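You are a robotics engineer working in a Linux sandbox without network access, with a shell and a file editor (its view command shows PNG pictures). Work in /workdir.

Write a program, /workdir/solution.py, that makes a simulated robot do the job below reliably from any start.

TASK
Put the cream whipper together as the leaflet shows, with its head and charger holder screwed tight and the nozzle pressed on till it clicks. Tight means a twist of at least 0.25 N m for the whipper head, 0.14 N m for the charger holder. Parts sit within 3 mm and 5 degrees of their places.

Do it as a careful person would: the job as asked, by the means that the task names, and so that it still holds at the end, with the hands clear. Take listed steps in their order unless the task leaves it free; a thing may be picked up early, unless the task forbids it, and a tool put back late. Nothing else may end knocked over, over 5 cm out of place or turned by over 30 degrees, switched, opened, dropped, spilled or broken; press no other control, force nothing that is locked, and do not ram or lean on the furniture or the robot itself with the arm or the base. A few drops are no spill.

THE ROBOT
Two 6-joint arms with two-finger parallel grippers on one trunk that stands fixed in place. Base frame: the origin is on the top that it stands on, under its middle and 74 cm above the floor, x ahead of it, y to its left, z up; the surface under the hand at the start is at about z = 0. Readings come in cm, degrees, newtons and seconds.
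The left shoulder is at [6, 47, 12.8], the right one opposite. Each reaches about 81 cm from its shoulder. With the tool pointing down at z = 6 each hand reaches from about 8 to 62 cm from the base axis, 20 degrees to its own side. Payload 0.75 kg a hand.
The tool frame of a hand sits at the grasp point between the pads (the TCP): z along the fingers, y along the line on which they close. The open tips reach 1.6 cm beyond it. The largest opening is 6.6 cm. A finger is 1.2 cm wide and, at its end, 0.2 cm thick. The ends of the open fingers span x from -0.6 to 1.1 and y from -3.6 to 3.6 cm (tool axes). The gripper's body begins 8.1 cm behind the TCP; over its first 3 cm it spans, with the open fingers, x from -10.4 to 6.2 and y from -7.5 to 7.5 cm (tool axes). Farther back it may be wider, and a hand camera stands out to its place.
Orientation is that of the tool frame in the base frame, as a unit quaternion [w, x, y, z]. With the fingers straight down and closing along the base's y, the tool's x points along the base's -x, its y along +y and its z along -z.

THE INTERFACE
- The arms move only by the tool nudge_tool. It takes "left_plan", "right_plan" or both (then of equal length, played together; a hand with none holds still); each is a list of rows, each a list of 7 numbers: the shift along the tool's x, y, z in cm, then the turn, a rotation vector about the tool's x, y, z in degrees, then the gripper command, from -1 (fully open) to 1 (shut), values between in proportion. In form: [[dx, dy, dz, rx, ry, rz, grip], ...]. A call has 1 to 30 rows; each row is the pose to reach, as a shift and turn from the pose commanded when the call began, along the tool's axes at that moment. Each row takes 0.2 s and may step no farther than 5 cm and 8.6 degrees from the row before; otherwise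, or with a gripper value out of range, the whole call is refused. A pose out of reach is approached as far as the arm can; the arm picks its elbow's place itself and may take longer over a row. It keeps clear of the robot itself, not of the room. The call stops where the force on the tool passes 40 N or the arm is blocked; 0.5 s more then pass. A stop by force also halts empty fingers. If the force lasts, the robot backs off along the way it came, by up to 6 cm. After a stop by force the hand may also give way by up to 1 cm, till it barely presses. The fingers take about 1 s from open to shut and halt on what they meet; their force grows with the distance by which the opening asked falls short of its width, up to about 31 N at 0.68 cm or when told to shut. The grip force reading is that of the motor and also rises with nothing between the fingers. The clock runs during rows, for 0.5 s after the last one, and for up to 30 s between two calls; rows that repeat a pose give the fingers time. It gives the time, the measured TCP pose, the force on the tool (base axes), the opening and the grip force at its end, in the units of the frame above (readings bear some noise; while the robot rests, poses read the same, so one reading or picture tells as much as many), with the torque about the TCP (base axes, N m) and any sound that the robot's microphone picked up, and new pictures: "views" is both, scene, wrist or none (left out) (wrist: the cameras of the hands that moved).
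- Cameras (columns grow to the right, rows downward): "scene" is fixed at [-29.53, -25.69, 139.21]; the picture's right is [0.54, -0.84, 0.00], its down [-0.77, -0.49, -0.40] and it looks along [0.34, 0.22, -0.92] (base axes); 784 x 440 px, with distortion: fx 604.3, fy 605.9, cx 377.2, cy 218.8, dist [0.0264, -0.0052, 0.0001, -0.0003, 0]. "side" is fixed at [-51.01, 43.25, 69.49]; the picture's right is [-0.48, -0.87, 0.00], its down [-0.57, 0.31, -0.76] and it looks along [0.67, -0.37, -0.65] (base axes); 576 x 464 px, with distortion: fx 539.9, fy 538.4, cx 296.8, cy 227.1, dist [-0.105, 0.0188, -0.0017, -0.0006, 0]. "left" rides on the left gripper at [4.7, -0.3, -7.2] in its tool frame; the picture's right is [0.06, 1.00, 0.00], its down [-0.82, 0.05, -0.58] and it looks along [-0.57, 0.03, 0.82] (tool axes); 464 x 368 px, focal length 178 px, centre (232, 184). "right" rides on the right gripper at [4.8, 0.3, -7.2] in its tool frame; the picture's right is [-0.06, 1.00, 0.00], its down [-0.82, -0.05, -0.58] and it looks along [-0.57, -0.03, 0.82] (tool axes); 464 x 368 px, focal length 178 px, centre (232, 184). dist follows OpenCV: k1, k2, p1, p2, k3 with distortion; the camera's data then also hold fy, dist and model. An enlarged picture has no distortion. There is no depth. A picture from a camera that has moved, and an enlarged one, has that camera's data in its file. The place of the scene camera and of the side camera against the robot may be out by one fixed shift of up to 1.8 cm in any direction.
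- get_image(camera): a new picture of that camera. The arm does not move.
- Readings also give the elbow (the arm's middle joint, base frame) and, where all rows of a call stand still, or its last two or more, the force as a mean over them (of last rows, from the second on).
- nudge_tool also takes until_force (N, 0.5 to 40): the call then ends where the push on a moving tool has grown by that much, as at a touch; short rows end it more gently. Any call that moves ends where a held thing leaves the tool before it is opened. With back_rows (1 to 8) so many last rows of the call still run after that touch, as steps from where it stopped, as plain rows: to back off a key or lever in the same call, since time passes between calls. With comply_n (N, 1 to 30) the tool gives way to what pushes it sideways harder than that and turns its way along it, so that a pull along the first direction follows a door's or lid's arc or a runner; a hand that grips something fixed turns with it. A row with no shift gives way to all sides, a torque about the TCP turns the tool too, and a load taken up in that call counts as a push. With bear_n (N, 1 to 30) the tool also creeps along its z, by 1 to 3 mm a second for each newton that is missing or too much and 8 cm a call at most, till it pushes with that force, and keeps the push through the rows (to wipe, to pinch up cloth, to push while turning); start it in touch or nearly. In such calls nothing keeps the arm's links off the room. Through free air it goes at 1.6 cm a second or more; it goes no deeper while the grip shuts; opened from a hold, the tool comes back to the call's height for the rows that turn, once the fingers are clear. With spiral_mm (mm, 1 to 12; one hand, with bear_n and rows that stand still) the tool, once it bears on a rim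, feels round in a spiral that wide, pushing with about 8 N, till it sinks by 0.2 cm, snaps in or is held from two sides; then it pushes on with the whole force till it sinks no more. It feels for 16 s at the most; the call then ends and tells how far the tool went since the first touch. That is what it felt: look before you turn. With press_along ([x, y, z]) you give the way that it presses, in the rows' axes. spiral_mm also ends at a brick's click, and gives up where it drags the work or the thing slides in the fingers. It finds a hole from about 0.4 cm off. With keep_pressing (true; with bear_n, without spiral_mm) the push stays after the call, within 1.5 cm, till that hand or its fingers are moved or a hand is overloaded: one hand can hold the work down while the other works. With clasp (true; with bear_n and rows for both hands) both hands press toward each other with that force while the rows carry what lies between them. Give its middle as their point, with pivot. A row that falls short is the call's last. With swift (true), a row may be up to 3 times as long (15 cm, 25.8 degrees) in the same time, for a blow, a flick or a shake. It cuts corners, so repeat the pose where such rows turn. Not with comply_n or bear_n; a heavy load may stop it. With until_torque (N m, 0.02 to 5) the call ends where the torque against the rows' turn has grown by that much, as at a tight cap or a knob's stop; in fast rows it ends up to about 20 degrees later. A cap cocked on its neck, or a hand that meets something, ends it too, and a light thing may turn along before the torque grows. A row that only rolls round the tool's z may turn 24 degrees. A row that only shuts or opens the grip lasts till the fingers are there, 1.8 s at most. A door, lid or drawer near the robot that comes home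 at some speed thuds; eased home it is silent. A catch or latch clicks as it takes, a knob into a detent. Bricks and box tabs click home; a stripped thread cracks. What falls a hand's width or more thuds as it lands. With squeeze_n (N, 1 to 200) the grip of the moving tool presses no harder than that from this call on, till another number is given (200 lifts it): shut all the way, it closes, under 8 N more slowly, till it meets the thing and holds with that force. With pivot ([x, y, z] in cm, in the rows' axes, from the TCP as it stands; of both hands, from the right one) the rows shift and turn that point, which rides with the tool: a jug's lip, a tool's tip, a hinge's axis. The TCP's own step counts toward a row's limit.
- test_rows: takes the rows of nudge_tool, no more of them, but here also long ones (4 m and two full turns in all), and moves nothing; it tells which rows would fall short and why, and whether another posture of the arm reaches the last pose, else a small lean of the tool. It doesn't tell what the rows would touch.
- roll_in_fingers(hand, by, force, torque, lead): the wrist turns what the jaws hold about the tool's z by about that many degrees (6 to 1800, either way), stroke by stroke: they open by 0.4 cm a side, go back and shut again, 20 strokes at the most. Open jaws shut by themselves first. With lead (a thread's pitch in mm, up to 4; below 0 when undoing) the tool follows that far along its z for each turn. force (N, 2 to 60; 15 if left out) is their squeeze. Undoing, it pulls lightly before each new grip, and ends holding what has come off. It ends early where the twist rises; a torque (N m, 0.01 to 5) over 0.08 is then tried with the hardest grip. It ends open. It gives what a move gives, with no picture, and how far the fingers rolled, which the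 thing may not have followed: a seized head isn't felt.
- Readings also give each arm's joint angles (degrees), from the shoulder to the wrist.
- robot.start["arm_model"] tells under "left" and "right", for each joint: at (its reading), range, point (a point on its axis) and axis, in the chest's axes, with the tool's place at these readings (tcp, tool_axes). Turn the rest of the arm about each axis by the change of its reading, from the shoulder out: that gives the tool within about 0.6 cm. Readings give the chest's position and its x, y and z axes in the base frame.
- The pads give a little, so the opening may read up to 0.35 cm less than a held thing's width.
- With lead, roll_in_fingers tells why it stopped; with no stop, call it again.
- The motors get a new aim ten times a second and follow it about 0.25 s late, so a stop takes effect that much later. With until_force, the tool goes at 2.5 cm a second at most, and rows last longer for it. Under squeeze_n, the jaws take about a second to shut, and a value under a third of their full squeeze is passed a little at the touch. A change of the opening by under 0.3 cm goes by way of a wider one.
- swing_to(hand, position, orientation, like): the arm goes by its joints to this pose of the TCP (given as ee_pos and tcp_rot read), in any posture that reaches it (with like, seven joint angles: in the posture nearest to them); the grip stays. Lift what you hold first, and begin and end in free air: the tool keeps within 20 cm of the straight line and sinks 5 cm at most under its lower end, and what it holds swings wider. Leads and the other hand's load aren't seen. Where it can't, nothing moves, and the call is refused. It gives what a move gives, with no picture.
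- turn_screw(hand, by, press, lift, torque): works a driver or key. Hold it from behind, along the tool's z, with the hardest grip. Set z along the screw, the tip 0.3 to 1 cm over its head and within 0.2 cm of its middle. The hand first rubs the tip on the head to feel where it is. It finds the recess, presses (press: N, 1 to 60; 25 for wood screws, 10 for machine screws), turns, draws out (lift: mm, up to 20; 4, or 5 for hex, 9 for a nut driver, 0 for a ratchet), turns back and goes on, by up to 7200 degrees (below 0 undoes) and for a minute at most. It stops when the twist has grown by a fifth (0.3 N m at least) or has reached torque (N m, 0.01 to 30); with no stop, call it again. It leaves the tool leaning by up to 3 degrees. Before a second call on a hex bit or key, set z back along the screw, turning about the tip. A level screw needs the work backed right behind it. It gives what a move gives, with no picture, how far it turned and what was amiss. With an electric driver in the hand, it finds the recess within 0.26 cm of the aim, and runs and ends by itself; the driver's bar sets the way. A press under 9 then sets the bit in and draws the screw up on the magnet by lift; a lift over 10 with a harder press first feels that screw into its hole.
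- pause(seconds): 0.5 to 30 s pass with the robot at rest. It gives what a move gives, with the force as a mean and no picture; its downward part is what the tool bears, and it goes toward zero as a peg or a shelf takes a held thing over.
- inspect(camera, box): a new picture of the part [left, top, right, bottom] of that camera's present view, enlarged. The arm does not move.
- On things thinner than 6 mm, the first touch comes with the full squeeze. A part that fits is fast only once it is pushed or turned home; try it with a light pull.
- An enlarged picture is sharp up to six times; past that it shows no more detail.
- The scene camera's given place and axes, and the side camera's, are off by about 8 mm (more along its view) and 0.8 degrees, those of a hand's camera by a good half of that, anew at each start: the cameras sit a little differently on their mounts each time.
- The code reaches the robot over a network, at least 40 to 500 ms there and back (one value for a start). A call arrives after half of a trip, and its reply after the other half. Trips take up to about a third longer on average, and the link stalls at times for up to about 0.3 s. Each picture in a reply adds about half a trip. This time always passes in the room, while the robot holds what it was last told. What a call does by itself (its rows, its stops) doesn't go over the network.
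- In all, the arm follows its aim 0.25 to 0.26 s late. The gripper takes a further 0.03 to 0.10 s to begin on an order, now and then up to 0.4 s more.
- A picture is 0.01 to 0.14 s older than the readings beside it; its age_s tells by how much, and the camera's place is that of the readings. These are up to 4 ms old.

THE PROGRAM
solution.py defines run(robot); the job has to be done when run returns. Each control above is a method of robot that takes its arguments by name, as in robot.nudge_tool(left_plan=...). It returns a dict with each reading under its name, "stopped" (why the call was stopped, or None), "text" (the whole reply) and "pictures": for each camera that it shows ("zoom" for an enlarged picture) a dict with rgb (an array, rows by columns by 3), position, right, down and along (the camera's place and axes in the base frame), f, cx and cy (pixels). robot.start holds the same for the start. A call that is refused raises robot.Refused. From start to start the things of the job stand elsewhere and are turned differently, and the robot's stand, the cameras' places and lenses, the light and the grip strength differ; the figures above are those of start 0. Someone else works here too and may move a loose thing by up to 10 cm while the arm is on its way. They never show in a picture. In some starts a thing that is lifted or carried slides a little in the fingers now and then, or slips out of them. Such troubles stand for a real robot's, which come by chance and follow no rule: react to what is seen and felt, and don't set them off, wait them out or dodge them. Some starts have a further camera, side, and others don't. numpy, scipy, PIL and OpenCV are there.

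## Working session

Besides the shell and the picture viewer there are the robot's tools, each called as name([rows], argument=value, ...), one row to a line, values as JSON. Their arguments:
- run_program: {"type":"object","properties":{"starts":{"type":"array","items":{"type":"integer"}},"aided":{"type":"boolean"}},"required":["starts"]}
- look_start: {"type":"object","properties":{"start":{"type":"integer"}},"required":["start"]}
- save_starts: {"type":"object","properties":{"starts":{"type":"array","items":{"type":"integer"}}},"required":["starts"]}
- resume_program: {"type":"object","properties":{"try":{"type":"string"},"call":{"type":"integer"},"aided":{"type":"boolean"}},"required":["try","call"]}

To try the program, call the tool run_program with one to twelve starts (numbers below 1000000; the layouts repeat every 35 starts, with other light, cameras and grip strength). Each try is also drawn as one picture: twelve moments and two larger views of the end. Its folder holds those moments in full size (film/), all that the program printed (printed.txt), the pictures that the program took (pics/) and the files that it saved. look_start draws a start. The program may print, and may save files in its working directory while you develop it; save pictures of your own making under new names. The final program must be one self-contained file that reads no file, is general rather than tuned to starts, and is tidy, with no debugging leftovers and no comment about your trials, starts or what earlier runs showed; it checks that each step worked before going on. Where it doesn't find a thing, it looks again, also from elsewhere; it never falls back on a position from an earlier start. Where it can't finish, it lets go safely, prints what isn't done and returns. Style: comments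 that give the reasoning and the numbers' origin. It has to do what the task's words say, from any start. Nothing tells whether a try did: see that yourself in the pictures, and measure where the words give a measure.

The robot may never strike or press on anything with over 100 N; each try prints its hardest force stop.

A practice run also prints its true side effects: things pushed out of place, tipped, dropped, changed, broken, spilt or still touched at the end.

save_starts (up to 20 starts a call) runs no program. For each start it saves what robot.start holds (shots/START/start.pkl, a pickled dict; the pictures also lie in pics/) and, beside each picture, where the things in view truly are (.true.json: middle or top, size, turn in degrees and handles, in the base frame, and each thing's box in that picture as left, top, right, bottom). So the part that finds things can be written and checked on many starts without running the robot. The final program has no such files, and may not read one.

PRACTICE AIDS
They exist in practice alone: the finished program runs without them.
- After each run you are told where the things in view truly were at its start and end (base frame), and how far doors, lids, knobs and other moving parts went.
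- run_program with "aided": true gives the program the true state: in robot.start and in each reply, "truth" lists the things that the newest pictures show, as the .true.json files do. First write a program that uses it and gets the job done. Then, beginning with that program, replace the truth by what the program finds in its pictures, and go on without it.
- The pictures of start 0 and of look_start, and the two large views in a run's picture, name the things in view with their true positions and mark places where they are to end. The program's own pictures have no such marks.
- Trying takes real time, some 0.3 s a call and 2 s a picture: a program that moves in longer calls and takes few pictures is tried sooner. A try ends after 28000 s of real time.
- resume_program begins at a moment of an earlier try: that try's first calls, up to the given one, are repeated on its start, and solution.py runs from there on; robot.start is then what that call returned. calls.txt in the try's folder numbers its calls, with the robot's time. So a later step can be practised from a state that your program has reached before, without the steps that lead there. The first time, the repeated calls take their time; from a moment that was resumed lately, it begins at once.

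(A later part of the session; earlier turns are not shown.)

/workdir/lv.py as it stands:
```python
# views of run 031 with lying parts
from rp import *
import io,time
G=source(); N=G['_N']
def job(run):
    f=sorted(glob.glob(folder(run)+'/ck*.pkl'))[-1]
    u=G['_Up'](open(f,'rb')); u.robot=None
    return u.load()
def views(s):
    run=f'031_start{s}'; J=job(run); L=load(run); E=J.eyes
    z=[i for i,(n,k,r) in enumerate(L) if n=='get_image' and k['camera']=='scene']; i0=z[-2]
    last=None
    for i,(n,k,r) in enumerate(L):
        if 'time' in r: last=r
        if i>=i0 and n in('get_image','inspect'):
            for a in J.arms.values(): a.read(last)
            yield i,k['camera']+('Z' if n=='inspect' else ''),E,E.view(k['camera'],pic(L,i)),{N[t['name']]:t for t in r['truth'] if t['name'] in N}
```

```bash
cd /workdir; cat src/b_vision.py
```

```text
# ---------------------------------------------------------------- pictures and outlines

def grid(xs, ys):
    return np.stack(np.meshgrid(xs, ys, [0.0], indexing="ij"), -1).reshape(-1, 3)


TABLE = grid(np.arange(-4, 25), np.arange(-35, 36))  # between the arms' bases there is mostly bare table


class View:
    """A picture and its camera. Edges are sought in two channels: brightness and warmth (red against blue)."""

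    def __init__(self, picture, pose=None):
        self.rgb = picture["rgb"]
        self.h, self.w = self.rgb.shape[:2]
        axes = np.c_[picture["right"], picture["down"], picture["along"]]
        self.given = Pose(picture["position"], Rotation.from_matrix(axes).as_matrix())
        self.pose = pose or self.given
        self.f = vec(picture["f"], picture.get("fy", picture["f"]))
        self.centre = vec(picture["cx"], picture["cy"]) - 0.5  # array indices name pixel centres
        self.k = list(picture.get("dist", (0, 0)))[:2]
        self.covers = []  # (shape, pose) of what is known to stand in the way, such as the fingers
        self._slopes, self._tints = {}, None

    def pixels(self, points):
        q = self.pose.inv()(points)
        xy = q[..., :2] / np.maximum(q[..., 2:], 0.5)
        r2 = np.minimum((xy ** 2).sum(-1, keepdims=True), 1.0)
        return self.centre + self.f * xy * (1 + self.k[0] * r2 + self.k[1] * r2 ** 2)

    def rays(self, pixels):
        xy = raw = (np.asarray(pixels, float) - self.centre) / self.f
        for _ in range(4 if any(self.k) else 0):
            r2 = (xy ** 2).sum(-1, keepdims=True)
            xy = raw / (1 + self.k[0] * r2 + self.k[1] * r2 ** 2)
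        return np.concatenate([xy, np.ones_like(xy[..., :1])], -1) @ self.pose.R.T

    def on_level(self, pixels, z):
        """Where the pixels' rays meet the level plane at height z."""
        d = self.rays(pixels)
        return self.pose.p + d * ((z - self.pose.p[2]) / np.minimum(d[..., 2], -1e-3))[..., None]

    def scale(self, point):
        """Pixels per cm at a point."""
        return self.f[0] / max((point - self.pose.p) @ self.pose.axis, 1.0)

    def inside(self, uv, margin=2):
        return ((uv[..., 0] > margin) & (uv[..., 0] < self.w - 1 - margin)
                & (uv[..., 1] > margin) & (uv[..., 1] < self.h - 1 - margin))

    def sample(self, image, points):
        """The values of a picture-sized map where points (n, m, 3) show; NaN outside the picture."""
        if not len(points):
            return np.zeros(points.shape[:2])
        uv = self.pixels(points).astype(np.float32)
        uv[(points - self.pose.p) @ self.pose.axis < 1] = -9
        return np.concatenate([cv2.remap(image, part[..., 0], part[..., 1], cv2.INTER_LINEAR, borderValue=np.nan)
                               for part in np.array_split(uv, len(uv) // 30000 + 1)])  # OpenCV's limit on rows

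    def tint(self, name):
        """How much each pixel has a colour (0 to 1). Colours count from the table's, which cancels light and cast."""
        if self._tints is None:
            rgb = np.log(cv2.GaussianBlur(self.rgb.astype(np.float32), (0, 0), 0.7) + 4)
            warm, light = rgb[..., 0] - rgb[..., 2], rgb.mean(2)
            w, l = (self.sample(image, TABLE[None])[0] for image in (warm, light))
            seen = np.isfinite(w)
            w, l = (w[seen], l[seen]) if seen.sum() > 100 else (warm[::4, ::4].ravel(), light[::4, ::4].ravel())
            table = (l > np.percentile(l, 85) - 0.5) & (w > np.percentile(w, 80) - 0.1)  # light and warm, unlike the floor
            warm, light = warm - np.median(w[table]), light - np.median(l[table])

            def ramp(x, zero, one):
                return np.clip((x - zero) / (one - zero), 0, 1)

            # Measured against the table (log of red over blue, log of brightness): gasket -1.1, -0.2; charger
            # 1.1, -0.9; block 0.5, -0.2; holder -0.25, -1.2; head -0.3, 0.45; nozzle -0.14, 0; bottle 0, -0.5 or less.
            dark, blue = ramp(light, -0.35, -0.8), ramp(warm, -0.5, -0.8)
            self._tints = dict(blue=blue, gold=ramp(warm, 0.3, 0.8), dark=dark * ramp(warm, 0.4, 0.2),
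                               wood=ramp(warm, 0.1, 0.3), steel=ramp(light, -0.27, -0.42) * ramp(warm, 0.4, 0.2) * (1 - blue),
                               pale=ramp(warm, -0.01, -0.14) * (1 - dark) * (1 - blue),
                               paper=ramp(warm, -0.02, -0.08) * (1 - dark), table=ramp(np.abs(warm), 0.13, 0.07) * (1 - dark))
        return self._tints[name]

    def slopes(self, blur):
        """Gradients (brightness u, v, warmth u, v), scaled so that a step reads as its relative height."""
        if blur not in self._slopes:
            rgb = self.rgb.astype(np.float32)
            grey = cv2.GaussianBlur(rgb.mean(2), (0, 0), blur)
            floor = 0.25 * np.percentile(grey, 75) + 4  # keeps the grain of dark areas from counting
            warm = cv2.GaussianBlur(rgb[..., 0] - rgb[..., 2], (0, 0), blur) / (grey + floor)
            level = cv2.GaussianBlur(grey, (0, 0), 2 * blur + 1) + floor
            gain = 2.5 * np.hypot(blur, 0.8) / 8
            self._slopes[blur] = gain * np.dstack([
                cv2.Sobel(grey, -1, 1, 0) / level, cv2.Sobel(grey, -1, 0, 1) / level,
                cv2.Sobel(warm, -1, 1, 0), cv2.Sobel(warm, -1, 0, 1)])
        return self._slopes[blur]

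    def edge_strength(self, uv, normal, cue, blur):
        """How well pixels uv (n, m, 2) show an edge with these normals (n, 2) and cues (n, 2)."""
        uv = uv.astype(np.float32)
        g = cv2.remap(self.slopes(blur), uv[..., 0], uv[..., 1], cv2.INTER_LINEAR)
        nu, nv = normal[:, :1], normal[:, 1:]
        across = np.stack([g[..., 0] * nu + g[..., 1] * nv, g[..., 2] * nu + g[..., 3] * nv])
        along = np.stack([g[..., 1] * nu - g[..., 0] * nv, g[..., 3] * nu - g[..., 2] * nv])
        w = cue.T[:, :, None]
        signed = (w * across).sum(0) - np.abs((w * along).sum(0))
        either = np.hypot(*across) - np.hypot(*along)
        return np.maximum(np.where(cue.any(1)[:, None], signed, either), 0)


# What changes on crossing an edge outward, as weights on (brightness, warmth).
ANY, LIGHTER, DARKER = (0, 0), (1, 0), (-1, 0)
FROM_BLUE, TO_BLUE, FROM_WHITE, FROM_GREY, FROM_GOLD = (0, 0.7), (0, -0.7), (-0.6, 2), (1.5, 1.5), (0.3, -0.7)


class Shape:
    """A part as turned solids plus the marked edges that show well in a picture."""

    def __init__(self, solids, rings=(), lines=(), blocks=(), colour=None):
        # solid: (centre xy, closed profile [(r, z)] running outward, up and back in, cue or None, z range)
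        # ring: (centre xy, r, z, cue); line: (start, end, outward, cue); block: (pose, half sizes)
        self.solids = [(vec(*c, 0), np.array(p, float), cue, span) for c, p, cue, span in solids]
        # colour: (tint, points that have it, points that have not), in a frame whose x points toward the camera
        self.rings, self.lines, self.blocks, self.colour = rings, lines, blocks, colour
        self.round = not lines
        self.height = max([p[:, 1].max() for _, p, _, _ in self.solids], default=0.0)
        self.radius = max([p[:, 0].max() + norm(c) for c, p, _, _ in self.solids], default=1.0)
        self.middle = vec(0, 0, self.height / 2)
        self.sections = []
        for _, profile, _, _ in self.solids:  # cross-sections at 0.2 mm, shaved so that an edge can't hide itself
            both = np.r_[profile, profile[::-1] * (-1, 1)]
            mask = np.zeros((int(self.height * 50) + 10, 400), np.uint8)
            cv2.fillPoly(mask, [np.int32(np.round(both * 50)) + (200, 5)], 1)
            self.sections.append(cv2.erode(mask, np.ones((3, 3), np.uint8))[:, 200:] > 0)

    def plain(self):
        """The same shape for a background that may be anything."""
        shape = copy.copy(self)
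        shape.solids = [(c, profile, cue if cue in (None, FROM_BLUE) else ANY, span) for c, profile, cue, span in self.solids]
        return shape

    def bare(self, cue):
        """Its outline alone, with one cue all round."""
        return Shape([(c[:2], profile, cue, (-1, 99)) for c, profile, _, _ in self.solids], colour=self.colour)

    def contains(self, q):
        hit = np.zeros(q.shape[:-1], bool)
        for (c, _, _, _), section in zip(self.solids, self.sections):
            i = np.clip(np.round(q[..., 2] * 50).astype(int) + 5, 0, len(section) - 1)
            j = np.minimum(np.round(np.hypot(q[..., 0] - c[0], q[..., 1] - c[1]) * 50).astype(int), 199)
            hit |= section[i, j]
        for pose, half in self.blocks:
            hit |= (np.abs(pose.inv()(q)) < np.array(half) - 0.03).all(-1)
        return hit

    def hides(self, points, eye):
        """Which points (own frame) this shape hides from the eye."""
        d = unit(eye - points)
        reach = np.hypot(self.radius, self.height / 2) + 1.5
        start = np.maximum(((self.middle - points) * d).sum(1) - reach, 0.06)
        t = start[:, None] + 2 * reach * np.linspace(0, 1, 70) ** 1.5
        return self.contains(points[:, None] + t[..., None] * d[:, None]).any(1)

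    def outline(self, eye, step):
        """Rows (point, tangent, outward, cue, edge number) of the edges seen from the eye, in the own frame."""
        rows = []

        def add(points, tangent, outward, cue, number):
            n = len(points)
            rows.append(np.c_[points, np.broadcast_to(tangent, (n, 3)), np.broadcast_to(outward, (n, 3)),
                              np.broadcast_to(cue, (n, 2)), np.full(n, number)])

        def circle(r):
            a = np.linspace(0, 2 * np.pi, max(10, int(2 * np.pi * r / step)), endpoint=False)
            return np.c_[np.cos(a), np.sin(a), 0 * a], np.c_[-np.sin(a), np.cos(a), 0 * a]

        def spaced(a, b):
            n = max(1, int(round(norm(b - a) / step)))
            return a + (b - a) * ((np.arange(n) + 0.5) / n)[:, None]

        for number, (c, r, z, cue) in enumerate(self.rings):
            radial, tangent = circle(r)
            add(vec(*c, z) + r * radial, tangent, radial, cue, number)
        for number, (a, b, outward, cue) in enumerate(self.lines, 50):
            add(spaced(a, b), unit(b - a), outward, cue, number)
        for index, (c, profile, cue, span) in enumerate(self.solids):
            if cue is None:
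                continue
            e = eye - c
            rho, phi = max(np.hypot(e[0], e[1]), 1e-6), np.arctan2(e[1], e[0])
            normals = unit(np.diff(profile, axis=0))[:, ::-1] * (1, -1)
            for i, ((r, z), (nr, nz)) in enumerate(zip(profile, normals)):
                r2, z2 = profile[i + 1]
                number = 100 * (index + 1) + i
                if i and r > 0 and span[0] <= z <= span[1]:  # a corner is outline where one of its faces turns away
                    radial, tangent = circle(r)
                    mr, mz = normals[i - 1]
                    lean = radial @ e - r
                    keep = (mr * lean + mz * (e[2] - z)) * (nr * lean + nz * (e[2] - z)) < 0
                    if mr * nz - mz * nr > 0 and keep.any():
                        add((c + z * UP + r * radial)[keep], tangent[keep],
                            ((nr + mr) * radial + (nz + mz) * UP)[keep], cue, number)
                cosine = (nr * r + nz * (z - e[2])) / (nr * rho) if nr > 0.05 else 2
                if abs(cosine) < 1 and span[0] <= min(z, z2) and max(z, z2) <= span[1]:
                    for a in (phi + np.arccos(cosine), phi - np.arccos(cosine)):  # the two grazing lines of a cone
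                        radial = vec(np.cos(a), np.sin(a), 0)
                        p, q = c + r * radial + z * UP, c + r2 * radial + z2 * UP
                        add(spaced(p, q), unit(q - p), nr * radial + nz * UP, cue, number + 50)
        rows = np.concatenate(rows) if rows else np.zeros((0, 12))
        return rows[~self.hides(rows[:, :3], eye)]


class Outline:
    """The edges of a placed shape that a view should show."""

    def __init__(self, view, shape, pose, others=(), spacing=4.0, clip=True):
        step = np.clip(spacing / view.scale(pose(shape.middle)), 0.06, 0.7)
        rows = shape.outline(pose.inv()(view.pose.p), step)
        self.total = max(len(rows), 1)
        points = pose(rows[:, :3])
        keep = (points - view.pose.p) @ view.pose.axis > 1
        for other, place in [*others, *view.covers]:
            keep &= ~other.hides(place.inv()(points), place.inv()(view.pose.p))
        uv = view.pixels(points)
        if clip:
            keep &= view.inside(uv)
        # An edge that merely happens to run beside a nearer one would be mistaken for it.
        depth, scale = np.linalg.norm(points - view.pose.p, axis=1), view.scale(pose(shape.middle))
        beside = (cdist(uv, uv) < min(5, 0.3 * scale)) & (depth[:, None] > depth + 1.5) & (rows[:, 11:] != rows[:, 11])
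        keep &= ~(beside & keep).any(1)
        rows, self.points, self.uv = rows[keep], points[keep], uv[keep]
        self.local, self.cue, self.number = rows[:, :3], rows[:, 9:11], rows[:, 11].astype(int)
        tangent = view.pixels(self.points + 0.01 * rows[:, 3:6] @ pose.R.T) - self.uv
        outward = view.pixels(self.points + 0.01 * rows[:, 6:9] @ pose.R.T) - self.uv
        normal = unit(tangent[:, ::-1] * (1, -1))
        self.normal = normal * np.where((normal * outward).sum(1) < 0, -1, 1)[:, None]
        self.view = view

    def __len__(self):
        return len(self.uv)

    def offsets(self, reach):
        """For each point the distance (px, outward) to the likeliest edge within reach, and the trust in it."""
        blur = 0.8 if reach < 5 else 1.5
        t = np.arange(-1.5 * reach - 1, 1.5 * reach + 1.01, 0.5)
        s = self.view.edge_strength(self.uv[:, None] + t[:, None] * self.normal[:, None], self.normal, self.cue, blur)
        peak = np.zeros(s.shape, bool)
        peak[:, 1:-1] = (s[:, 1:-1] >= s[:, :-2]) & (s[:, 1:-1] > s[:, 2:])
        merit = peak * s ** 2 / (s ** 2 + 0.12 ** 2)
        best = np.clip((merit * np.exp(-0.5 * (t / reach) ** 2)).argmax(1), 2, len(t) - 3)
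        n = np.arange(len(s))
        left, mid, right = s[n, best - 2], s[n, best], s[n, best + 2]
        shift = np.clip(0.5 * (right - left) / np.maximum(2 * mid - left - right, 1e-6), -0.5, 0.5)
        return t[best] + shift, merit[n, best]

    def best_shift(self, reach, blur=1.5):
        """The shift in the picture (px) that lays the outline best on edges, and its merit (0 to 1)."""
        axis = np.arange(-reach, reach + 0.01, max(blur, reach / 45))
        shifts = np.stack(np.meshgrid(axis, axis), -1).reshape(-1, 2)
        pick = slice(None, None, max(1, len(self) // 120))
        s = self.view.edge_strength(self.uv[pick, None] + shifts, self.normal[pick], self.cue[pick], blur)
        merit = (s / (s + 0.1)).mean(0) * (1 - 0.1 * (shifts ** 2).sum(1) / reach ** 2)
        return shifts[merit.argmax()], float(merit.max())

    def sensitivity(self, origin):
        """Outward pixel motion per cm of shift and per degree of turn about the origin (n, 6)."""
        d = np.stack([((self.view.pixels(self.points + 0.01 * e) - self.uv) * self.normal).sum(1) / 0.01
                      for e in np.eye(3)], 1)
        return np.c_[d, np.radians(np.cross(self.points - origin, d))]


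def fit(view, shape, pose, loose, reach=0.0, others=(), origin=None, depths=(0,), axes=np.eye(3)):
    """Lay a shape on the picture's edges, starting from a guess.

    loose: how far the guess may be out (shifts in cm, then turns in degrees about the origin, along the axes).
    reach: pixels within which the outline is first sought as a whole, at each of the depths (cm farther away).
    """
    origin = shape.middle if origin is None else origin
    prior = block_diag(axes, axes) @ np.diag(np.asarray(loose, float) ** -2) @ block_diag(axes, axes).T
    outline = Outline(view, shape, pose, others)
    if len(outline) < 8:
        return Fit(view, shape, pose, outline)
    moved, best = np.zeros(6), -1
    for depth in depths if reach else ():
        away = depth * unit(pose(origin) - view.pose.p)
        outline = Outline(view, shape, pose.moved(away), others)
        shift, merit = outline.best_shift(reach, 1.5 if view.scale(pose.p) * shape.radius > 15 else 0.8)
        if merit > best:
            J = outline.sensitivity(pose(origin))[:, :3]
            across = np.linalg.solve(J.T @ J + prior[:3, :3] * 10, J.T @ (outline.normal @ shift))
            moved[:3], best = away + across, merit
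    pose = pose.moved(moved[:3])
    widest = np.clip(0.17 * view.scale(pose.p), 2.0, 8.0)
    for window in np.geomspace(widest, 1.5, 6):
        outline = Outline(view, shape, pose, others, spacing=np.clip(view.scale(pose.p) / 8, 1.5, 4))
        if len(outline) < 8:
            break
        gaps, trust = outline.offsets(window)
        J = outline.sensitivity(pose(origin))
        step = np.zeros(6)
        for _ in range(3):
            w = trust / (1 + ((gaps - J @ step) / (window / 2)) ** 2) * min(1, 60 / len(gaps)) / (window / 3) ** 2
            step = np.linalg.solve(J.T @ (w[:, None] * J) + prior, J.T @ (w * gaps) - prior @ moved)
        moved += step
        centre = pose(origin)
        pose = Pose(centre + step[:3], turn(step[3:]) @ pose.R) @ Pose(-origin)
    return Fit(view, shape, pose, Outline(view, shape, pose, others, spacing=np.clip(view.scale(pose.p) / 8, 1.5, 4)))


class Fit:
    """A fitted pose; merit is the share of its visible outline that lies on an edge, shown the share that is visible."""

    def __init__(self, view, shape, pose, outline):
        self.view, self.shape, self.pose, self.outline = view, shape, pose, outline
        self.shown, self.merit, self.match = len(outline) / outline.total, 0.0, 0.0
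        if len(outline) >= 8:
            slack = 0.6 + 0.02 * view.scale(pose.p)  # the models are good to about 0.2 mm
            self.gaps, trust = outline.offsets(1.5 * slack)
            self.trust = trust / (1 + (self.gaps / slack) ** 4)
            self.merit = float(self.trust.mean())

    @property
    def score(self):
        """Joins the outline's merit with the colour's match, which a search sets."""
        return self.merit * self.match * min(1, self.shown / 0.6)

    @property
    def all_round(self):
        """Like merit, but low if the top, the sides or the bottom fail: a slim thing's sides fit at any height."""
        if not self.merit:
            return 0.0
        down = self.outline.normal[:, 1]
        parts = [max(self.trust[part].mean(), 0.02) if part.any() else 0.3 for part in (down < -0.6, abs(down) <= 0.6, down > 0.6)]
        return float(np.prod(parts) ** (1 / 3))

    def evidence(self):
        """(S, b): the edges say S @ move = b for a small move of the shape about its middle, in units of the error."""
        middle = self.pose(self.shape.middle)
        scale = self.view.scale(middle)
        bias = 0.012 + 0.2 / scale  # cm by which an edge may be misplaced all round
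        w = np.sqrt(self.trust * min(1, 30 / len(self.trust))) / (bias * scale)
        Q, S = np.linalg.qr(self.outline.sensitivity(middle) * w[:, None])
        ray = middle - self.view.pose.p
        doubt = np.diag([0.04 ** 2] * 3 + [(0.1 + np.degrees(bias / max(self.shape.height, self.shape.radius))) ** 2] * 3)
        doubt[:3, :3] += np.outer(ray, ray) * (0.003 + bias / self.shape.radius) ** 2  # size tells depth only roughly
        white = np.linalg.inv(np.linalg.cholesky(np.eye(6) + S @ doubt @ S.T))
        return white @ S, white @ Q.T @ (w * self.gaps)


def colour_match(view, shape, spots, yaw=None):
    """For each spot, how much more of the shape's colour lies where it would stand than around it (up to 1)."""
    x = unit((view.pose.p - spots) * (1, 1, 0)) if yaw is None else np.broadcast_to(spin(yaw)[:, 0], spots.shape)
    frames = np.stack([x, np.cross(UP, x), 0 * x + UP], 1)
    tint, inner, outer = shape.colour

    def share(image, probes):  # what lies outside the picture counts against, once it is more than a third
        values = view.sample(image, spots[:, None] + probes @ frames)
        return np.nansum(values, 1) / np.maximum(np.isfinite(values).sum(1), 0.67 * len(probes))

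    return share(view.tint(tint), inner) + share((1 - view.tint(tint)) * (0.4 + 0.6 * view.tint("table")), outer) - 1


def peaks(points, scores, apart, least, count):
    """Indices of the best scores whose points lie apart."""
    scores, found = scores.copy(), []
    while len(scores) and len(found) < count and scores.max() > least:
        found.append(int(scores.argmax()))
        scores[np.linalg.norm(points - points[found[-1]], axis=1) < apart] = -1
    return found


class Hull:
    """A convex solid. Distances are taken to its faces' planes, which errs on the safe side at edges."""

    def __init__(self, corners):
        self.faces = np.unique(ConvexHull(corners).equations.round(6), axis=0)

    def distance(self, points):
        return (points @ self.faces[:, :3].T + self.faces[:, 3]).max(-1)

    def hides(self, points, eye):
        """Clips each line of sight against the faces; it is hidden if a piece is left."""
        far, near = points @ self.faces[:, :3].T + self.faces[:, 3] + 0.05, self.faces[:, :3] @ eye + self.faces[:, 3] + 0.05
        t = near / np.where(np.abs(near - far) < 1e-9, 1e-9, near - far)
        enter, leave = np.where(near > far, t, 0).max(1), np.where(near > far, 1, t).min(1)
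        return np.maximum(enter, 0) < np.minimum(leave, 1)


class Balls:
    """A solid made of balls, given as rows (x, y, z, radius)."""

    def __init__(self, rows):
        self.centres, self.radii = rows[:, :3], rows[:, 3]

    def distance(self, points):
        return (np.linalg.norm(points[..., None, :] - self.centres, axis=-1) - self.radii).min(-1)

    def hides(self, points, eye):
        c, length = self.centres - eye, np.linalg.norm(points - eye, axis=1, keepdims=True)
        along = (points - eye) @ c.T / length
        return ((along > 0) & (along < length) & ((c ** 2).sum(1) - along ** 2 < self.radii ** 2)).any(1)
```

```bash
cd /workdir; cat exp/dev.py; cat instr.py; cat exp/tumble.py; cat ck.sh dt.sh fin.py; grep EXP runs/036*/dev.txt | cut -c1-200
```

```text
# ================= development wrapper (not part of the final program)
import pickle, time, traceback, builtins
np.set_printoptions(precision=2, suppress=True, linewidth=170)
_N={'whipper bottle':'bottle','whipper gasket':'gasket','whipper head':'head','gas charger':'charger','charger holder':'holder','whipper nozzle':'nozzle','charger block':'block'}
_LOG=[]; _TXT=[]; _T={}; _ST={'t':0}
def dbg(*a): _TXT.append('%3d %4.0f '%(len(_LOG)-1,_ST['t'])+' '.join(str(x) for x in a))
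def print(*a): dbg('PRINT',*a); builtins.print('%d:'%(len(_LOG)-1),*a)
def _tp(t):
    R=spin(t['yaw']); p=vec(*t['centre'][:2],t['foot_top_z'][0])
    return Pose(p-R@vec(0,.65,0) if 'head' in t['name'] else p,R)
def _pack(r):
    r=dict(r); r['pictures']={k:dict(p,rgb=cv2.imencode('.png',p['rgb'])[1]) for k,p in (r.get('pictures') or {}).items()}; return r
_W={}; _J=[]
def _watch(r):
    """log true slides in the hand and things that move by themselves"""
    if not _J or not hasattr(_J[0],'arms'): return
    for t in r.get('truth',[]):
        n=_N.get(t['name'],t['name']); c=vec(*t['centre']); key='w'
        for h,a in _J[0].arms.items():
            if a.load==n:
                b=copy.copy(a); b.read(r); c=b.tool.inv()(c); key=h
        o=_W.get(n)
        if o and o[0]==key and norm(c-o[1])>(.22 if key!='w' else 1.4 if n=='head' else .45) or o and key=='w' and abs(t['tilt']-o[2])>2:
            dbg('  TRUE',n,'in '+key if key!='w' else 'at %s'%c,'moved',c-o[1],'tilt',t['tilt'])
        elif o and o[0]==key: continue
        _W[n]=(key,c,t['tilt'])
_ji=Job.__init__
def _ji2(self,*a): _J[:]=[self]; _ji(self,*a)
Job.__init__=_ji2
class _Spy:
    def __init__(s,robot): s._r=robot; s.start=robot.start; s.Refused=robot.Refused; s._note('start',{},robot.start)
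    def _note(s,n,k,r):
        _LOG.append((n,k,_pack(r))); _ST['t']=r.get('time',_ST['t'])
        if r.get('pictures'): _T.clear(); _T.update({_N[t['name']]:t for t in r.get('truth',[]) if t['name'] in _N})
        x=[l for l in r['text'].split('\n') if l.startswith(('heard','stopped'))]
        if x: dbg('REPLY',x)
        if 'out of reach' in r['text']: dbg('REPLY out of reach')
        if 'time' in r: _watch(r)
    def __getattr__(s,n):
        def f(**k):
            r=getattr(s._r,n)(**k); s._note(n,k,r); return r
        return f
def _trace(cls,name,after=None):
    f=getattr(cls,name)
    def g(self,*a,**k):
        if not after: dbg('>>',name,*[getattr(x,'side',x if isinstance(x,(str,int,float,np.ndarray)) else '%s %s lean %.0f cost %.1f'%(x.name,x.arm.side,angle_between(x.tool.axis,-UP),x.cost) if isinstance(x,Fetch) else '') for x in a])
        r=f(self,*a,**k)
        if after: after(self,r,*a)
        return r
    setattr(cls,name,g)
def _err(E,n):
    if n not in _T or n not in E.marks: return ''
    t=_tp(_T[n]); return '%s'%(E.pose(n).p-t.p)[:2]+('y%.0f'%wrap(E.pose(n).yaw-t.yaw) if n=='head' else '')+(' TILT%d'%_T[n]['tilt'] if _T[n]['tilt']>1 else '')
def _upd(E,seen,view): dbg('  view',view.name,' '.join('%s:%.2f%s'%(n[:3],f.merit,_err(E,n)) for n,f in seen.items()),'LOST %s'%E.lost() if E.lost() else '')
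def _sig(E,f,arm,n): dbg('  sight',n,'%.2f'%f.merit,_err(E,n),'fit-mark',f.pose.p-E.pose(n).p,'tilt %.1f'%angle_between(f.pose.axis,UP),'true z',_T[n]['foot_top_z'] if n in _T else '')
def _inh(E,f,arm,view,*x):
    n=arm.load; P=arm.tool@arm.hold; t=_T.get(n)
    dbg('  hand',n,'%.2f/%.2f'%(f.merit,f.all_round),'pinch',arm.hold(GRIPS[n].height*UP),'axis',arm.hold.axis,'w',arm.width,*(('err',P(SHAPES[n].middle+(vec(0,.65,0) if n=='head' else 0))-t['centre'],'tilt %.1f/%d'%(angle_between(P.axis,UP),t['tilt'])) if t else ()))
for _n in 'take_stock seek choose_site pick put stow mount settle press steady release screw stroke regroup'.split(): _trace(Job,_n)
_trace(Eyes,'gasket_axis',lambda E,r,a:dbg('  lean %.1f'%angle_between(r,UP),'true',_T['gasket']['tilt'] if 'gasket' in _T else '')); _trace(Eyes,'sight_flank',lambda E,f,arm:_sig(E,f,arm,'bottle')); _trace(Eyes,'update',_upd); _trace(Eyes,'sight',_sig); _trace(Eyes,'in_hand',_inh)
_trace(Job,'take_stock',lambda J,r:[dbg('  cal',h,J.eyes.survey[h,'joints'],J.eyes.survey[h,'foot'],J.eyes.survey[h]) for h in SHOULDER])
class _Pk(pickle.Pickler):
    def persistent_id(s,o):
        if isinstance(o,_Spy): return 'ROBOT'
        if isinstance(o,type) and globals().get(o.__name__) is o: return o.__name__
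        for k,v in SHAPES.items():
            if o is v: return 'SHAPES[%r]'%k
        if o is LEAFLET: return 'LEAFLET'
class _Up(pickle.Unpickler):
    def persistent_load(s,i): return s.robot if i=='ROBOT' else eval(i)
_adv=Job.advance
def _adv2(self):
    if not _ST.get('replay'):
        lf=self.eyes.leaflet
        if lf: lf.view=lf.outline=None
        for a in self.arms.values(): a.reply=dict(a.reply,pictures={})
        _Pk(open('ck%03d.pkl'%(len(_LOG)-1+_ST.get('base',0)),'wb')).dump(self)
    dbg('ADVANCE',self.undone()[0]); _adv(self)
Job.advance=_adv2
_CK=None
def _resume(self,robot):
    u=_Up(__import__('io').BytesIO(__import__('base64').b64decode(_CK))); u.robot=robot; o=u.load(); self.__dict__.update(o.__dict__); _J[:]=[self]
    self.__dict__.setdefault('flaws',[]); self.plan.__dict__.setdefault('useless',[]); S=self.eyes.survey; S.__dict__.setdefault('attitudes',{k:np.eye(3) for k in S.index if isinstance(k,int)})
_run=run
def run(robot):
    t=time.process_time()
    if _CK: Job.__init__=_resume
    try: _run(_Spy(robot))
    except BaseException:
        print(traceback.format_exc()[-900:])
    finally:
        builtins.print('cpu %.0f calls %d time %.0f'%(time.process_time()-t,len(_LOG),_ST['t']))
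        if not _ST.get('replay'): pickle.dump(_LOG,open('log.pkl','wb')); open('dev.txt','w').write('\n'.join(_TXT)+'\n')
# adds the development log lines to solution.py
from ed import F
s=F('./solution.py')
s.sub("        if height() > seat.rest + slack:","        dbg('  short %.2f'%(height()-seat.rest))\n        if height() > seat.rest + slack:")
s.sub('            if "snap" in','            dbg("  press",force, arm.tool.p - seated.p, turn_of(arm.tool.R @ seated.R.T), arm.reply[arm.side + "_force"])\n            if "snap" in')
s.sub("        return max(grown)","        dbg('  stroke',round(self.turned[name] + done), np.median(self.idle[name]).round(2), np.round(grown, 2), width, arm.width)\n        return max(grown)")
s.sub("        print(trouble if","        if not isinstance(trouble,Mishap): print('BUG',traceback.format_exc()[-700:])\n        print(trouble if")

def _run(robot):
    job=Job(robot); job.take_stock(); E,P=job.eyes,job.plan; rng=np.random.default_rng(int(abs(E.pose('bottle').p[0])*100))
    def one(name,L0,L1,z):
        T=E.things(); rest=without(T,name)
        ways=sorted([w for arm in job.arms.values() for l in L0 for w in P.takings(arm,name,T,l,PARK)],key=lambda w:w.cost)
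        way=ways[int(rng.integers(min(3,len(ways))))]; job.pick(way); arm=way.arm; room=P.room(arm,E.things()); best=None
        sp=P.free_spots(rest,7); sp=sp[rng.permutation(len(sp))]
        for spot in sp[:60]:
            for h in rng.permutation(HEADINGS):
                poses=[Pose(spot+(zz)*UP,hand(h,l))@Pose(-PAD) for l,zz in ((-20,20),(10,17),(30,14),(L1,z+3),(L1,z))]
                if P.cost(room,poses,OPEN,1.5)<3:
                    g,b=room.measure(arm.solve(poses,PARK),arm.width,True)
                    if g.min()>1.5: best=poses; break
            if best: break
        job.travel(arm,best[0])
        for p in best[1:]:
            arm.go(p,step=1.5); E.take(arm.side); dbg('EXP',name,'lean',angle_between(p.axis,-UP),'carried tilt',angle_between(arm.carried.axis,UP),_T.get(name))
        arm.open(); arm.call('pause',seconds=2); arm.back_off(); E.upset[name]=Pose(spot); 
        arm.go(arm.tool.moved(6*UP)); job.park(arm); E.take('scene'); t=_T.get(name)
        print('DROP',name,'at',spot[:2],'->',t and (t['centre'],t['tilt'],t['yaw']))
        if t: E.upset[name]=Pose(vec(*t['centre'][:2],0))
    for name,L0,L1,z in (('head',(-38,-45),int(rng.integers(85,105)),9.5),('bottle',(-38,-30),52,3.5)):
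        try: one(name,L0,L1,z)
        except Exception as e: print('ERR',name,repr(e)); attempt(job.regroup)
    job.park(*job.arms.values()); dbg('CK')
    lf=E.leaflet
    if lf: lf.view=lf.outline=None
    _Pk(open('ck%03d.pkl'%(len(_LOG)-1),'wb')).dump(job)
    for cam in E.fixed:
        v=E.take(cam); TT=dict(_T)
        for n in ('head','bottle'):
            if n in TT: E.zoom(v,vec(*TT[n]['centre']))
    v=E.take('scene'); TT=dict(_T)
    for arm in job.arms.values():
        for lo in job.lookouts(arm)[:2]:
            room=P.room(arm,E.things()); pose=lo.moved(24*UP)
            if room.gap(arm.solve([pose],PARK),OPEN)>3: job.travel(arm,pose); E.take(arm.side)
        for n in ('head','bottle'):
            if n in TT:
                for k in range(8):
                    pose=backed(Pose(vec(*TT[n]['centre']),hand(rng.uniform(0,360),rng.choice([-38,0,50]))),14)
                    if P.cost(P.room(arm,E.things()),[pose],OPEN,2)<9:
                        if attempt(lambda:job.travel(arm,pose)): E.take(arm.side)
                        break
        job.park(arm)
#!/bin/bash
# ck.sh RUN CALL [extra.py] : dev build that resumes from that run's checkpoint
cd /workdir; f=$(ls -d runs/$1*|head -1)/ck$(printf %03d $2).pkl
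echo "_CK='$(base64 -w0 $f)'; _ST['base']=$2" > exp/ck.py; ./mk.sh exp/dev.py exp/ck.py $3
#!/bin/bash
# dt.sh run [from [to]] : condensed dev trace
awk -v a=${2:-0} -v b=${3:-99999} '$1+0>=a && $1+0<=b' runs/$1*/dev.txt | grep -v "   view\|  cal " | cut -c1-${W:-175}
from rp import *
for f in sys.argv[1:]:
    L=load(f); T={}
    for n,k,r in L:
        if r.get('pictures'):
            for t in r.get('truth',[]): T[t['name']]=t
    print(f,' | '.join('%s z%s t%d'%(n.split()[-1][:4],t['foot_top_z'][0],t['tilt']) for n,t in T.items() if n.split()[0] in('whipper','gas') or 'holder' in n))
runs/036_start71/dev.txt: 35   96 EXP head lean 9.999999999999975 carried tilt 47.37629623598248 {'name': 'whipper head', 'centre': [21.0, 4.2, 18.6], 'size': [5.8, 7.1, 4.4], 'yaw': 99.0, 'tilt': 54,
runs/036_start71/dev.txt: 37   97 EXP head lean 29.999999999999993 carried tilt 67.63635587952106 {'name': 'whipper head', 'centre': [21.2, 4.1, 14.7], 'size': [5.8, 7.1, 4.4], 'yaw': 103.0, 'tilt': 7
runs/036_start71/dev.txt: 39  100 EXP head lean 96.00000000000001 carried tilt 134.01635857997886 {'name': 'whipper head', 'centre': [21.1, 4.2, 11.5], 'size': [5.8, 7.1, 4.4], 'yaw': 115.0, 'tilt': 1
runs/036_start71/dev.txt: 41  101 EXP head lean 96.00000000000001 carried tilt 134.1678287790863 {'name': 'whipper head', 'centre': [20.9, 4.2, 8.6], 'size': [5.8, 7.1, 4.4], 'yaw': 114.0, 'tilt': 145
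runs/036_start71/dev.txt: 70  157 EXP bottle lean 9.999999999999975 carried tilt 39.64113759456008 {'name': 'whipper bottle', 'centre': [19.0, 14.5, 11.2], 'size': [6.2, 6.2, 13.4], 'yaw': 34.0, 'tilt
runs/036_start71/dev.txt: 72  158 EXP bottle lean 29.999999999999993 carried tilt 60.01617971467118 {'name': 'whipper bottle', 'centre': [20.3, 13.5, 7.8], 'size': [6.2, 6.2, 13.4], 'yaw': 27.0, 'tilt
runs/036_start74/dev.txt: 34  101 EXP head lean 9.999999999999975 carried tilt 47.55564076606132 {'name': 'whipper head', 'centre': [13.4, 17.4, 18.3], 'size': [5.8, 7.1, 4.4], 'yaw': -123.0, 'tilt': 
runs/036_start74/dev.txt: 36  103 EXP head lean 29.999999999999993 carried tilt 67.60794754850585 {'name': 'whipper head', 'centre': [13.5, 17.6, 14.8], 'size': [5.8, 7.1, 4.4], 'yaw': -109.0, 'tilt':
runs/036_start74/dev.txt: 38  106 EXP head lean 99.0 carried tilt 136.8922433200036 {'name': 'whipper head', 'centre': [13.1, 17.5, 11.9], 'size': [5.8, 7.1, 4.4], 'yaw': -55.0, 'tilt': 138, 'foot_top
runs/036_start74/dev.txt: 40  108 EXP head lean 99.0 carried tilt 136.85151148493526 {'name': 'whipper head', 'centre': [13.1, 17.6, 8.9], 'size': [5.8, 7.1, 4.4], 'yaw': -55.0, 'tilt': 138, 'foot_top
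runs/036_start74/dev.txt: 67  171 EXP bottle lean 9.999999999999975 carried tilt 39.433019422525376 {'name': 'whipper bottle', 'centre': [24.7, -0.6, 12.6], 'size': [6.2, 6.2, 13.4], 'yaw': 92.0, 'til
runs/036_start74/dev.txt: 69  174 EXP bottle lean 29.999999999999993 carried tilt 59.89482160920126 {'name': 'whipper bottle', 'centre': [24.0, -1.0, 8.8], 'size': [6.2, 6.2, 13.4], 'yaw': 89.0, 'tilt
runs/036_start74/dev.txt: 71  177 EXP bottle lean 52.0 carried tilt 81.77856430712654 {'name': 'whipper bottle', 'centre': [25.8, -0.3, 5.3], 'size': [6.2, 6.2, 13.4], 'yaw': 105.0, 'tilt': 69, 'foot_
runs/036_start74/dev.txt: 73  180 EXP bottle lean 52.0 carried tilt 81.97206496364086 {'name': 'whipper bottle', 'centre': [27.6, 1.1, 3.0], 'size': [6.2, 6.2, 13.4], 'yaw': 121.0, 'tilt': 91, 'foot_t
runs/036_start79/dev.txt: 50  123 EXP bottle lean 9.999999999999975 carried tilt 39.997959505845984 {'name': 'whipper bottle', 'centre': [15.5, -19.1, 12.3], 'size': [6.2, 6.2, 13.4], 'yaw': -14.0, 't
runs/036_start79/dev.txt: 52  124 EXP bottle lean 29.999999999999993 carried tilt 60.154076195415975 {'name': 'whipper bottle', 'centre': [15.0, -17.8, 10.7], 'size': [6.2, 6.2, 13.4], 'yaw': -7.0, 't
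runs/036_start79/dev.txt: 54  126 EXP bottle lean 52.00000000000001 carried tilt 82.15876588944136 {'name': 'whipper bottle', 'centre': [15.0, -16.7, 4.9], 'size': [6.2, 6.2, 13.4], 'yaw': 4.0, 'tilt'
runs/036_start79/dev.txt: 56  128 EXP bottle lean 52.00000000000001 carried tilt 82.35820478374981 {'name': 'whipper bottle', 'centre': [14.8, -16.8, 3.3], 'size': [6.2, 6.2, 13.4], 'yaw': 14.0, 'tilt
runs/036_start84/dev.txt: 37  106 EXP head lean 9.999999999999975 carried tilt 47.680631167978575 {'name': 'whipper head', 'centre': [12.9, -23.8, 18.0], 'size': [5.8, 7.1, 4.4], 'yaw': 64.0, 'tilt': 
runs/036_start84/dev.txt: 39  108 EXP head lean 29.999999999999993 carried tilt 68.30633906955579 {'name': 'whipper head', 'centre': [13.1, -24.1, 14.9], 'size': [5.8, 7.1, 4.4], 'yaw': 69.0, 'tilt': 
runs/036_start84/dev.txt: 41  111 EXP head lean 94.0 carried tilt 132.1240110911468 {'name': 'whipper head', 'centre': [13.6, -23.9, 12.1], 'size': [5.8, 7.1, 4.4], 'yaw': 83.0, 'tilt': 132, 'foot_top
runs/036_start84/dev.txt: 43  113 EXP head lean 94.0 carried tilt 132.302803612457 {'name': 'whipper head', 'centre': [13.2, -24.2, 9.0], 'size': [5.8, 7.1, 4.4], 'yaw': 85.0, 'tilt': 132, 'foot_top_z
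runs/036_start84/dev.txt: 67  167 EXP bottle lean 9.999999999999975 carried tilt 39.722055756616484 {'name': 'whipper bottle', 'centre': [20.3, -9.8, 12.1], 'size': [6.2, 6.2, 13.4], 'yaw': -171.0, 't
runs/036_start84/dev.txt: 69  169 EXP bottle lean 29.999999999999993 carried tilt 60.11066664503168 {'name': 'whipper bottle', 'centre': [20.4, -8.1, 10.1], 'size': [6.2, 6.2, 13.4], 'yaw': -173.0, 't
runs/036_start84/dev.txt: 71  171 EXP bottle lean 52.0 carried tilt 82.27074462559786 {'name': 'whipper bottle', 'centre': [20.8, -6.7, 5.1], 'size': [6.2, 6.2, 13.4], 'yaw': -177.0, 'tilt': 71, 'foot
runs/036_start84/dev.txt: 73  173 EXP bottle lean 52.0 carried tilt 82.00351522305616 {'name': 'whipper bottle', 'centre': [20.7, -6.6, 3.3], 'size': [6.2, 6.2, 13.4], 'yaw': 179.0, 'tilt': 88, 'foot_
runs/036_start85/dev.txt: 44  118 EXP head lean 9.999999999999975 carried tilt 47.9536807790838 {'name': 'whipper head', 'centre': [29.3, 24.9, 18.2], 'size': [5.8, 7.1, 4.4], 'yaw': 154.0, 'tilt': 48
runs/036_start85/dev.txt: 46  119 EXP head lean 29.999999999999993 carried tilt 68.32441954882813 {'name': 'whipper head', 'centre': [29.5, 25.1, 14.7], 'size': [5.8, 7.1, 4.4], 'yaw': 159.0, 'tilt': 
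runs/036_start85/dev.txt: 48  122 EXP head lean 95.0 carried tilt 133.1810982291119 {'name': 'whipper head', 'centre': [29.7, 25.3, 12.0], 'size': [5.8, 7.1, 4.4], 'yaw': 178.0, 'tilt': 133, 'foot_top
runs/036_start85/dev.txt: 50  124 EXP head lean 95.0 carried tilt 133.53128352755144 {'name': 'whipper head', 'centre': [29.2, 25.3, 9.0], 'size': [5.8, 7.1, 4.4], 'yaw': 177.0, 'tilt': 134, 'foot_top
runs/036_start85/dev.txt: 73  173 EXP bottle lean 9.999999999999975 carried tilt 39.384325533915906 {'name': 'whipper bottle', 'centre': [21.8, 2.3, 11.6], 'size': [6.2, 6.2, 13.4], 'yaw': 125.0, 'til
runs/036_start85/dev.txt: 75  175 EXP bottle lean 29.999999999999993 carried tilt 59.664130058886634 {'name': 'whipper bottle', 'centre': [21.2, 1.9, 9.5], 'size': [6.2, 6.2, 13.4], 'yaw': 127.0, 'til
runs/036_start85/dev.txt: 77  177 EXP bottle lean 52.0 carried tilt 82.46551914331384 {'name': 'whipper bottle', 'centre': [20.9, 0.3, 5.3], 'size': [6.2, 6.2, 13.4], 'yaw': 133.0, 'tilt': 68, 'foot_t
runs/036_start85/dev.txt: 79  179 EXP bottle lean 52.0 carried tilt 82.1260139869622 {'name': 'whipper bottle', 'centre': [19.6, 0.1, 3.2], 'size': [6.2, 6.2, 13.4], 'yaw': 136.0, 'tilt': 89, 'foot_to
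runs/036_start89/dev.txt: 46  112 EXP head lean 9.999999999999975 carried tilt 47.150035373041774 {'name': 'whipper head', 'centre': [8.3, 18.8, 18.6], 'size': [5.8, 7.1, 4.4], 'yaw': 49.0, 'tilt': 47
runs/036_start89/dev.txt: 48  113 EXP head lean 29.999999999999993 carried tilt 67.93470820111892 {'name': 'whipper head', 'centre': [8.9, 18.1, 15.1], 'size': [5.8, 7.1, 4.4], 'yaw': 61.0, 'tilt': 68
runs/036_start89/dev.txt: 50  116 EXP head lean 89.00000000000001 carried tilt 126.6159706855789 {'name': 'whipper head', 'centre': [9.2, 18.1, 11.9], 'size': [5.8, 7.1, 4.4], 'yaw': 100.0, 'tilt': 12
runs/036_start89/dev.txt: 52  117 EXP head lean 89.00000000000001 carried tilt 127.03420449697751 {'name': 'whipper head', 'centre': [9.1, 18.2, 8.9], 'size': [5.8, 7.1, 4.4], 'yaw': 100.0, 'tilt': 12
runs/036_start89/dev.txt: 75  167 EXP bottle lean 9.999999999999975 carried tilt 39.50406485472435 {'name': 'whipper bottle', 'centre': [20.4, -14.5, 12.0], 'size': [6.2, 6.2, 13.4], 'yaw': 139.0, 'ti
runs/036_start89/dev.txt: 77  168 EXP bottle lean 29.999999999999993 carried tilt 60.302834728127856 {'name': 'whipper bottle', 'centre': [18.7, -13.6, 9.9], 'size': [6.2, 6.2, 13.4], 'yaw': 136.0, 't
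runs/036_start89/dev.txt: 79  170 EXP bottle lean 52.0 carried tilt 82.16965115424284 {'name': 'whipper bottle', 'centre': [17.9, -12.7, 5.1], 'size': [6.2, 6.2, 13.4], 'yaw': 122.0, 'tilt': 71, 'foot
runs/036_start89/dev.txt: 81  172 EXP bottle lean 52.0 carried tilt 82.82861479991705 {'name': 'whipper bottle', 'centre': [17.2, -12.6, 3.4], 'size': [6.2, 6.2, 13.4], 'yaw': 73.0, 'tilt': 87, 'foot_
```

```bash
cd /workdir; cat dv.py vs.py sights.py t64.py | head -220; cat exp/inject.py
```

```text
import sys,glob,pickle,json,time,os
for _f in sorted(glob.glob('/workdir/src/[a-k]_*.py')): exec(compile(open(_f).read(),_f,'exec'))
from mont import mont
np.set_printoptions(precision=2, suppress=True, linewidth=170)
SH={'whipper bottle':BOTTLE,'whipper gasket':GASKET,'whipper head':HEAD,'gas charger':CHARGER,'charger holder':HOLDER,'whipper nozzle':NOZZLE}
def q2R(q): return Rotation.from_quat([q[1], q[2], q[3], q[0]]).as_matrix()
def tpose(t):
    p=vec(*t['centre'][:2],t['foot_top_z'][0]); R=spin(t['yaw'])
    if 'head' in t['name']: p=p-R@vec(0,0.65,0)
    return Pose(p,R)
def draw(view,items,S=2,gain=1.3,col=(0,255,0),im=None):
    if im is None: im=np.clip(cv2.resize(view.rgb[...,::-1],None,fx=S,fy=S,interpolation=cv2.INTER_CUBIC)*float(gain),0,255).astype('u1')
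    for sh,po in items:
        o=Outline(view,sh,po,[x for x in items if x[1] is not po],spacing=8/S)
        for u in (o.uv+.5)*S-.5: cv2.circle(im,tuple(np.int32(u*16)),12,col,-1,cv2.LINE_AA,4)
    return im
def crop(im,view,P,half,S=2):
    u=(view.pixels(P)+.5)*S; h=int(half*view.scale(P)*S)
    return cv2.getRectSubPix(im,(2*h,2*h),tuple(map(float,u)))
def qfit(view,sh,po,sig,reach=30,others=()):
    sig=np.array(sig,float)
    if reach:
        o=Outline(view,sh,po,others,clip=False); s,m=o.best_shift(reach)
        c=po(sh.middle); d=view.rays(view.pixels(c)+s); po=po.moved(view.pose.p+d*((c-view.pose.p)@view.pose.axis)-c)
    x=np.zeros(6)
    for r in (8,6,4,3,2,1.5,1.5):
        o=Outline(view,sh,po,others); e,w=o.offsets(r); J=o.sensitivity(po.p)
        w=w/(1+(e/(r/2))**2)
        dx=np.linalg.solve(J.T@(w[:,None]*J)/4+np.diag(sig**-2),J.T@(w*e)/4-x/sig**2); x+=dx; po=po.moved(dx[:3],dx[3:])
    return po,float((w*(abs(e)<1.2)).mean())
SH.update({'charger block':BLOCK,'leaflet':LEAFLET})
def LOG(s): return pickle.load(open(f'/workdir/runs/{"020" if s<10 else "021"}_start{s}/log.pkl','rb'))
def CAM(s,k):
    C=pickle.load(open('/workdir/cams.pkl','rb')); L=LOG(s)
    v=View(L[0][1]['pictures']['side'] if k=='side' else L[1][1]['pictures']['scene']); v.pose=Pose(*C[s,k]); return v,C[s]
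"""all logged views with camera pose, covers and true poses"""
from dv import *
NM={'whipper bottle':'bottle','whipper gasket':'gasket','whipper head':'head','gas charger':'charger','charger holder':'holder','whipper nozzle':'nozzle','charger block':'block'}
def allviews(pat='*',fixed=True):
    for f in sorted(glob.glob('sights/%s.pkl'%pat)):
        S=pickle.load(open(f,'rb'))
        for i,s in S.items():
            pic=dict(s['pic'],rgb=cv2.imdecode(s['pic']['rgb'],1)); v=View(pic,Pose(*s['pose'])); v.name=s['name']
            v.covers=[(h,Pose()) for h in FIXED]+([(HULLS['leaflet'],Pose(*s['leaflet']))] if s['leaflet'] else [])
            for side,a in s['arms'].items():
                if side==s['name']: v.covers+=[(h,Pose(*a['tool'])) for h in finger_hulls(a['width'])]
                else: v.covers.append((Balls(a['balls']*(1,1,1,.85)),Pose()))
                if a['load']: v.covers.append((SHAPES[a['load']],Pose(*a['tool'])@Pose(*a['hold'])))
            yield f[7:-4],i,s,v,{n:Pose(*p) for n,p in s['marks'].items()},{n:tpose(t) for n,t in s['true'].items()}
    if fixed:
      from tr import truth
      for st in range(20):
        T={NM[n]:tpose(t) for n,t in truth(st).items() if n in NM}
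        for k in ('scene','side'):
            try: v,_=CAM(st,k)
            except KeyError: continue
            v.name=k; v.covers=[(h,Pose()) for h in FIXED]
            yield 's%d'%st,0,dict(built={'bottle':0},arms={}),v,T,T
def free(v,name,M):
    spots=SPOTS; rest={n:p for n,p in M.items() if n!=name}
    for solid,pose in [(HULLS[n],p) for n,p in rest.items()]+[c for c in v.covers if c[0] in FIXED or c[0] is HULLS['leaflet']]:
        spots=spots[solid.distance(pose.inv()(spots+.5*UP))>.6*SHAPES[name].radius]
    return spots,[(SHAPES[n],p) for n,p in rest.items()]
"""collect all Eyes.update calls of aided runs -> sights/RUN.pkl : call -> dict(pic, camera pose, marks, built, truth, tool, width, load)"""
from rp import *
os.makedirs('/workdir/sights',exist_ok=True)
for f in sys.argv[1:]:
    out={}; G=source(f); L=load(f); G['_ST']['replay']=1; G['print']=lambda *a:None
    E=G['Eyes']; up=E.update; pk=lambda p:(p.p.copy(),p.R.copy())
    def spy(self,view,*a,**k):
        i=len(G['_LOG'])-1; before={n:pk(p) for n,p in self.things().items()}
        r=up(self,view,*a,**k)
        if i and L[i][2]['pictures']:
            arms={h:dict(tool=pk(x.tool),width=x.width,load=x.load,hold=x.load and pk(x.hold),balls=x.balls(x.angles,x.width)) for h,x in self.arms.items()}
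            out[i]=dict(pic=next(iter(L[i][2]['pictures'].values())),name=view.name,pose=pk(self.survey.camera(view.name,view.angles)),before=before,marks={n:pk(p) for n,p in self.things().items()},built=dict(self.built),true=dict(G['_T']),arms=arms,seen={n:x.merit for n,x in r.items()},leaflet=self.leaflet and pk(self.leaflet.pose))
        return r
    E.update=spy
    try: G['_run'](G['_Spy'](Robot(L,int(os.environ.get('UPTO',10**9)),None)))
    except BaseException as e: print(f,'end',repr(e)[:80])
    pickle.dump(out,open('/workdir/sights/%s.pkl'%os.path.basename(folder(f)),'wb')); print(f,len(out))
from rp import *
import lv
ims=[]
def add(i,cam,v,t):
    c=np.array(t['centre']); u=v.pixels(c).astype(int)
    if not v.inside(u,5) or v.scale(c)<4.6 or (c-v.pose.p)@v.pose.axis<2: return
    k=int(5*v.scale(c)); im=cv2.resize(np.pad(v.rgb[...,::-1],((k,k),(k,k),(0,0)))[u[1]:u[1]+2*k,u[0]:u[0]+2*k],(300,300),interpolation=cv2.INTER_CUBIC)
    im=np.clip(im*1.2,0,255).astype('u1'); cv2.putText(im,'%d %s %.0f'%(i,cam,v.scale(c)),(3,16),0,.6,(0,255,255),2); ims.append(im)
os.system('UPTO=165 python3 sights.py 035_start52 >/dev/null') if not os.path.exists('sights/035_start52.pkl') else 0
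import vs
for run,i,s,v,M,T in vs.allviews('035_start52',False):
    if i>118 and 'head' in s['true']: add(i,v.name,v,s['true']['head'])
for i,cam,E,v,T in lv.views(38):
    if 'head' in T: add(i,cam,v,T['head'])
print(len(ims)); mont(ims[:20],'v/m.png',5,300)

# fault injection (practice only): open the fingers in mid-carry, once for each of the named parts
_DROP=['charger','holder','nozzle']
_sw=Arm.swing
def _sw2(self,stops):
    if self.load in _DROP and not lies(self.carried) and self.carried.p[2]>8:
        _DROP.remove(self.load); n=self.load
        mid=(self.angles+stops[0])/2 if len(stops)==1 else stops[0]
        _sw(self,[mid]); self.grip=-1; self.load=None; self.send([self.aim]*3)
        raise Mishap('INJECTED drop of '+n)
    _sw(self,stops)
Arm.swing=_sw2
```

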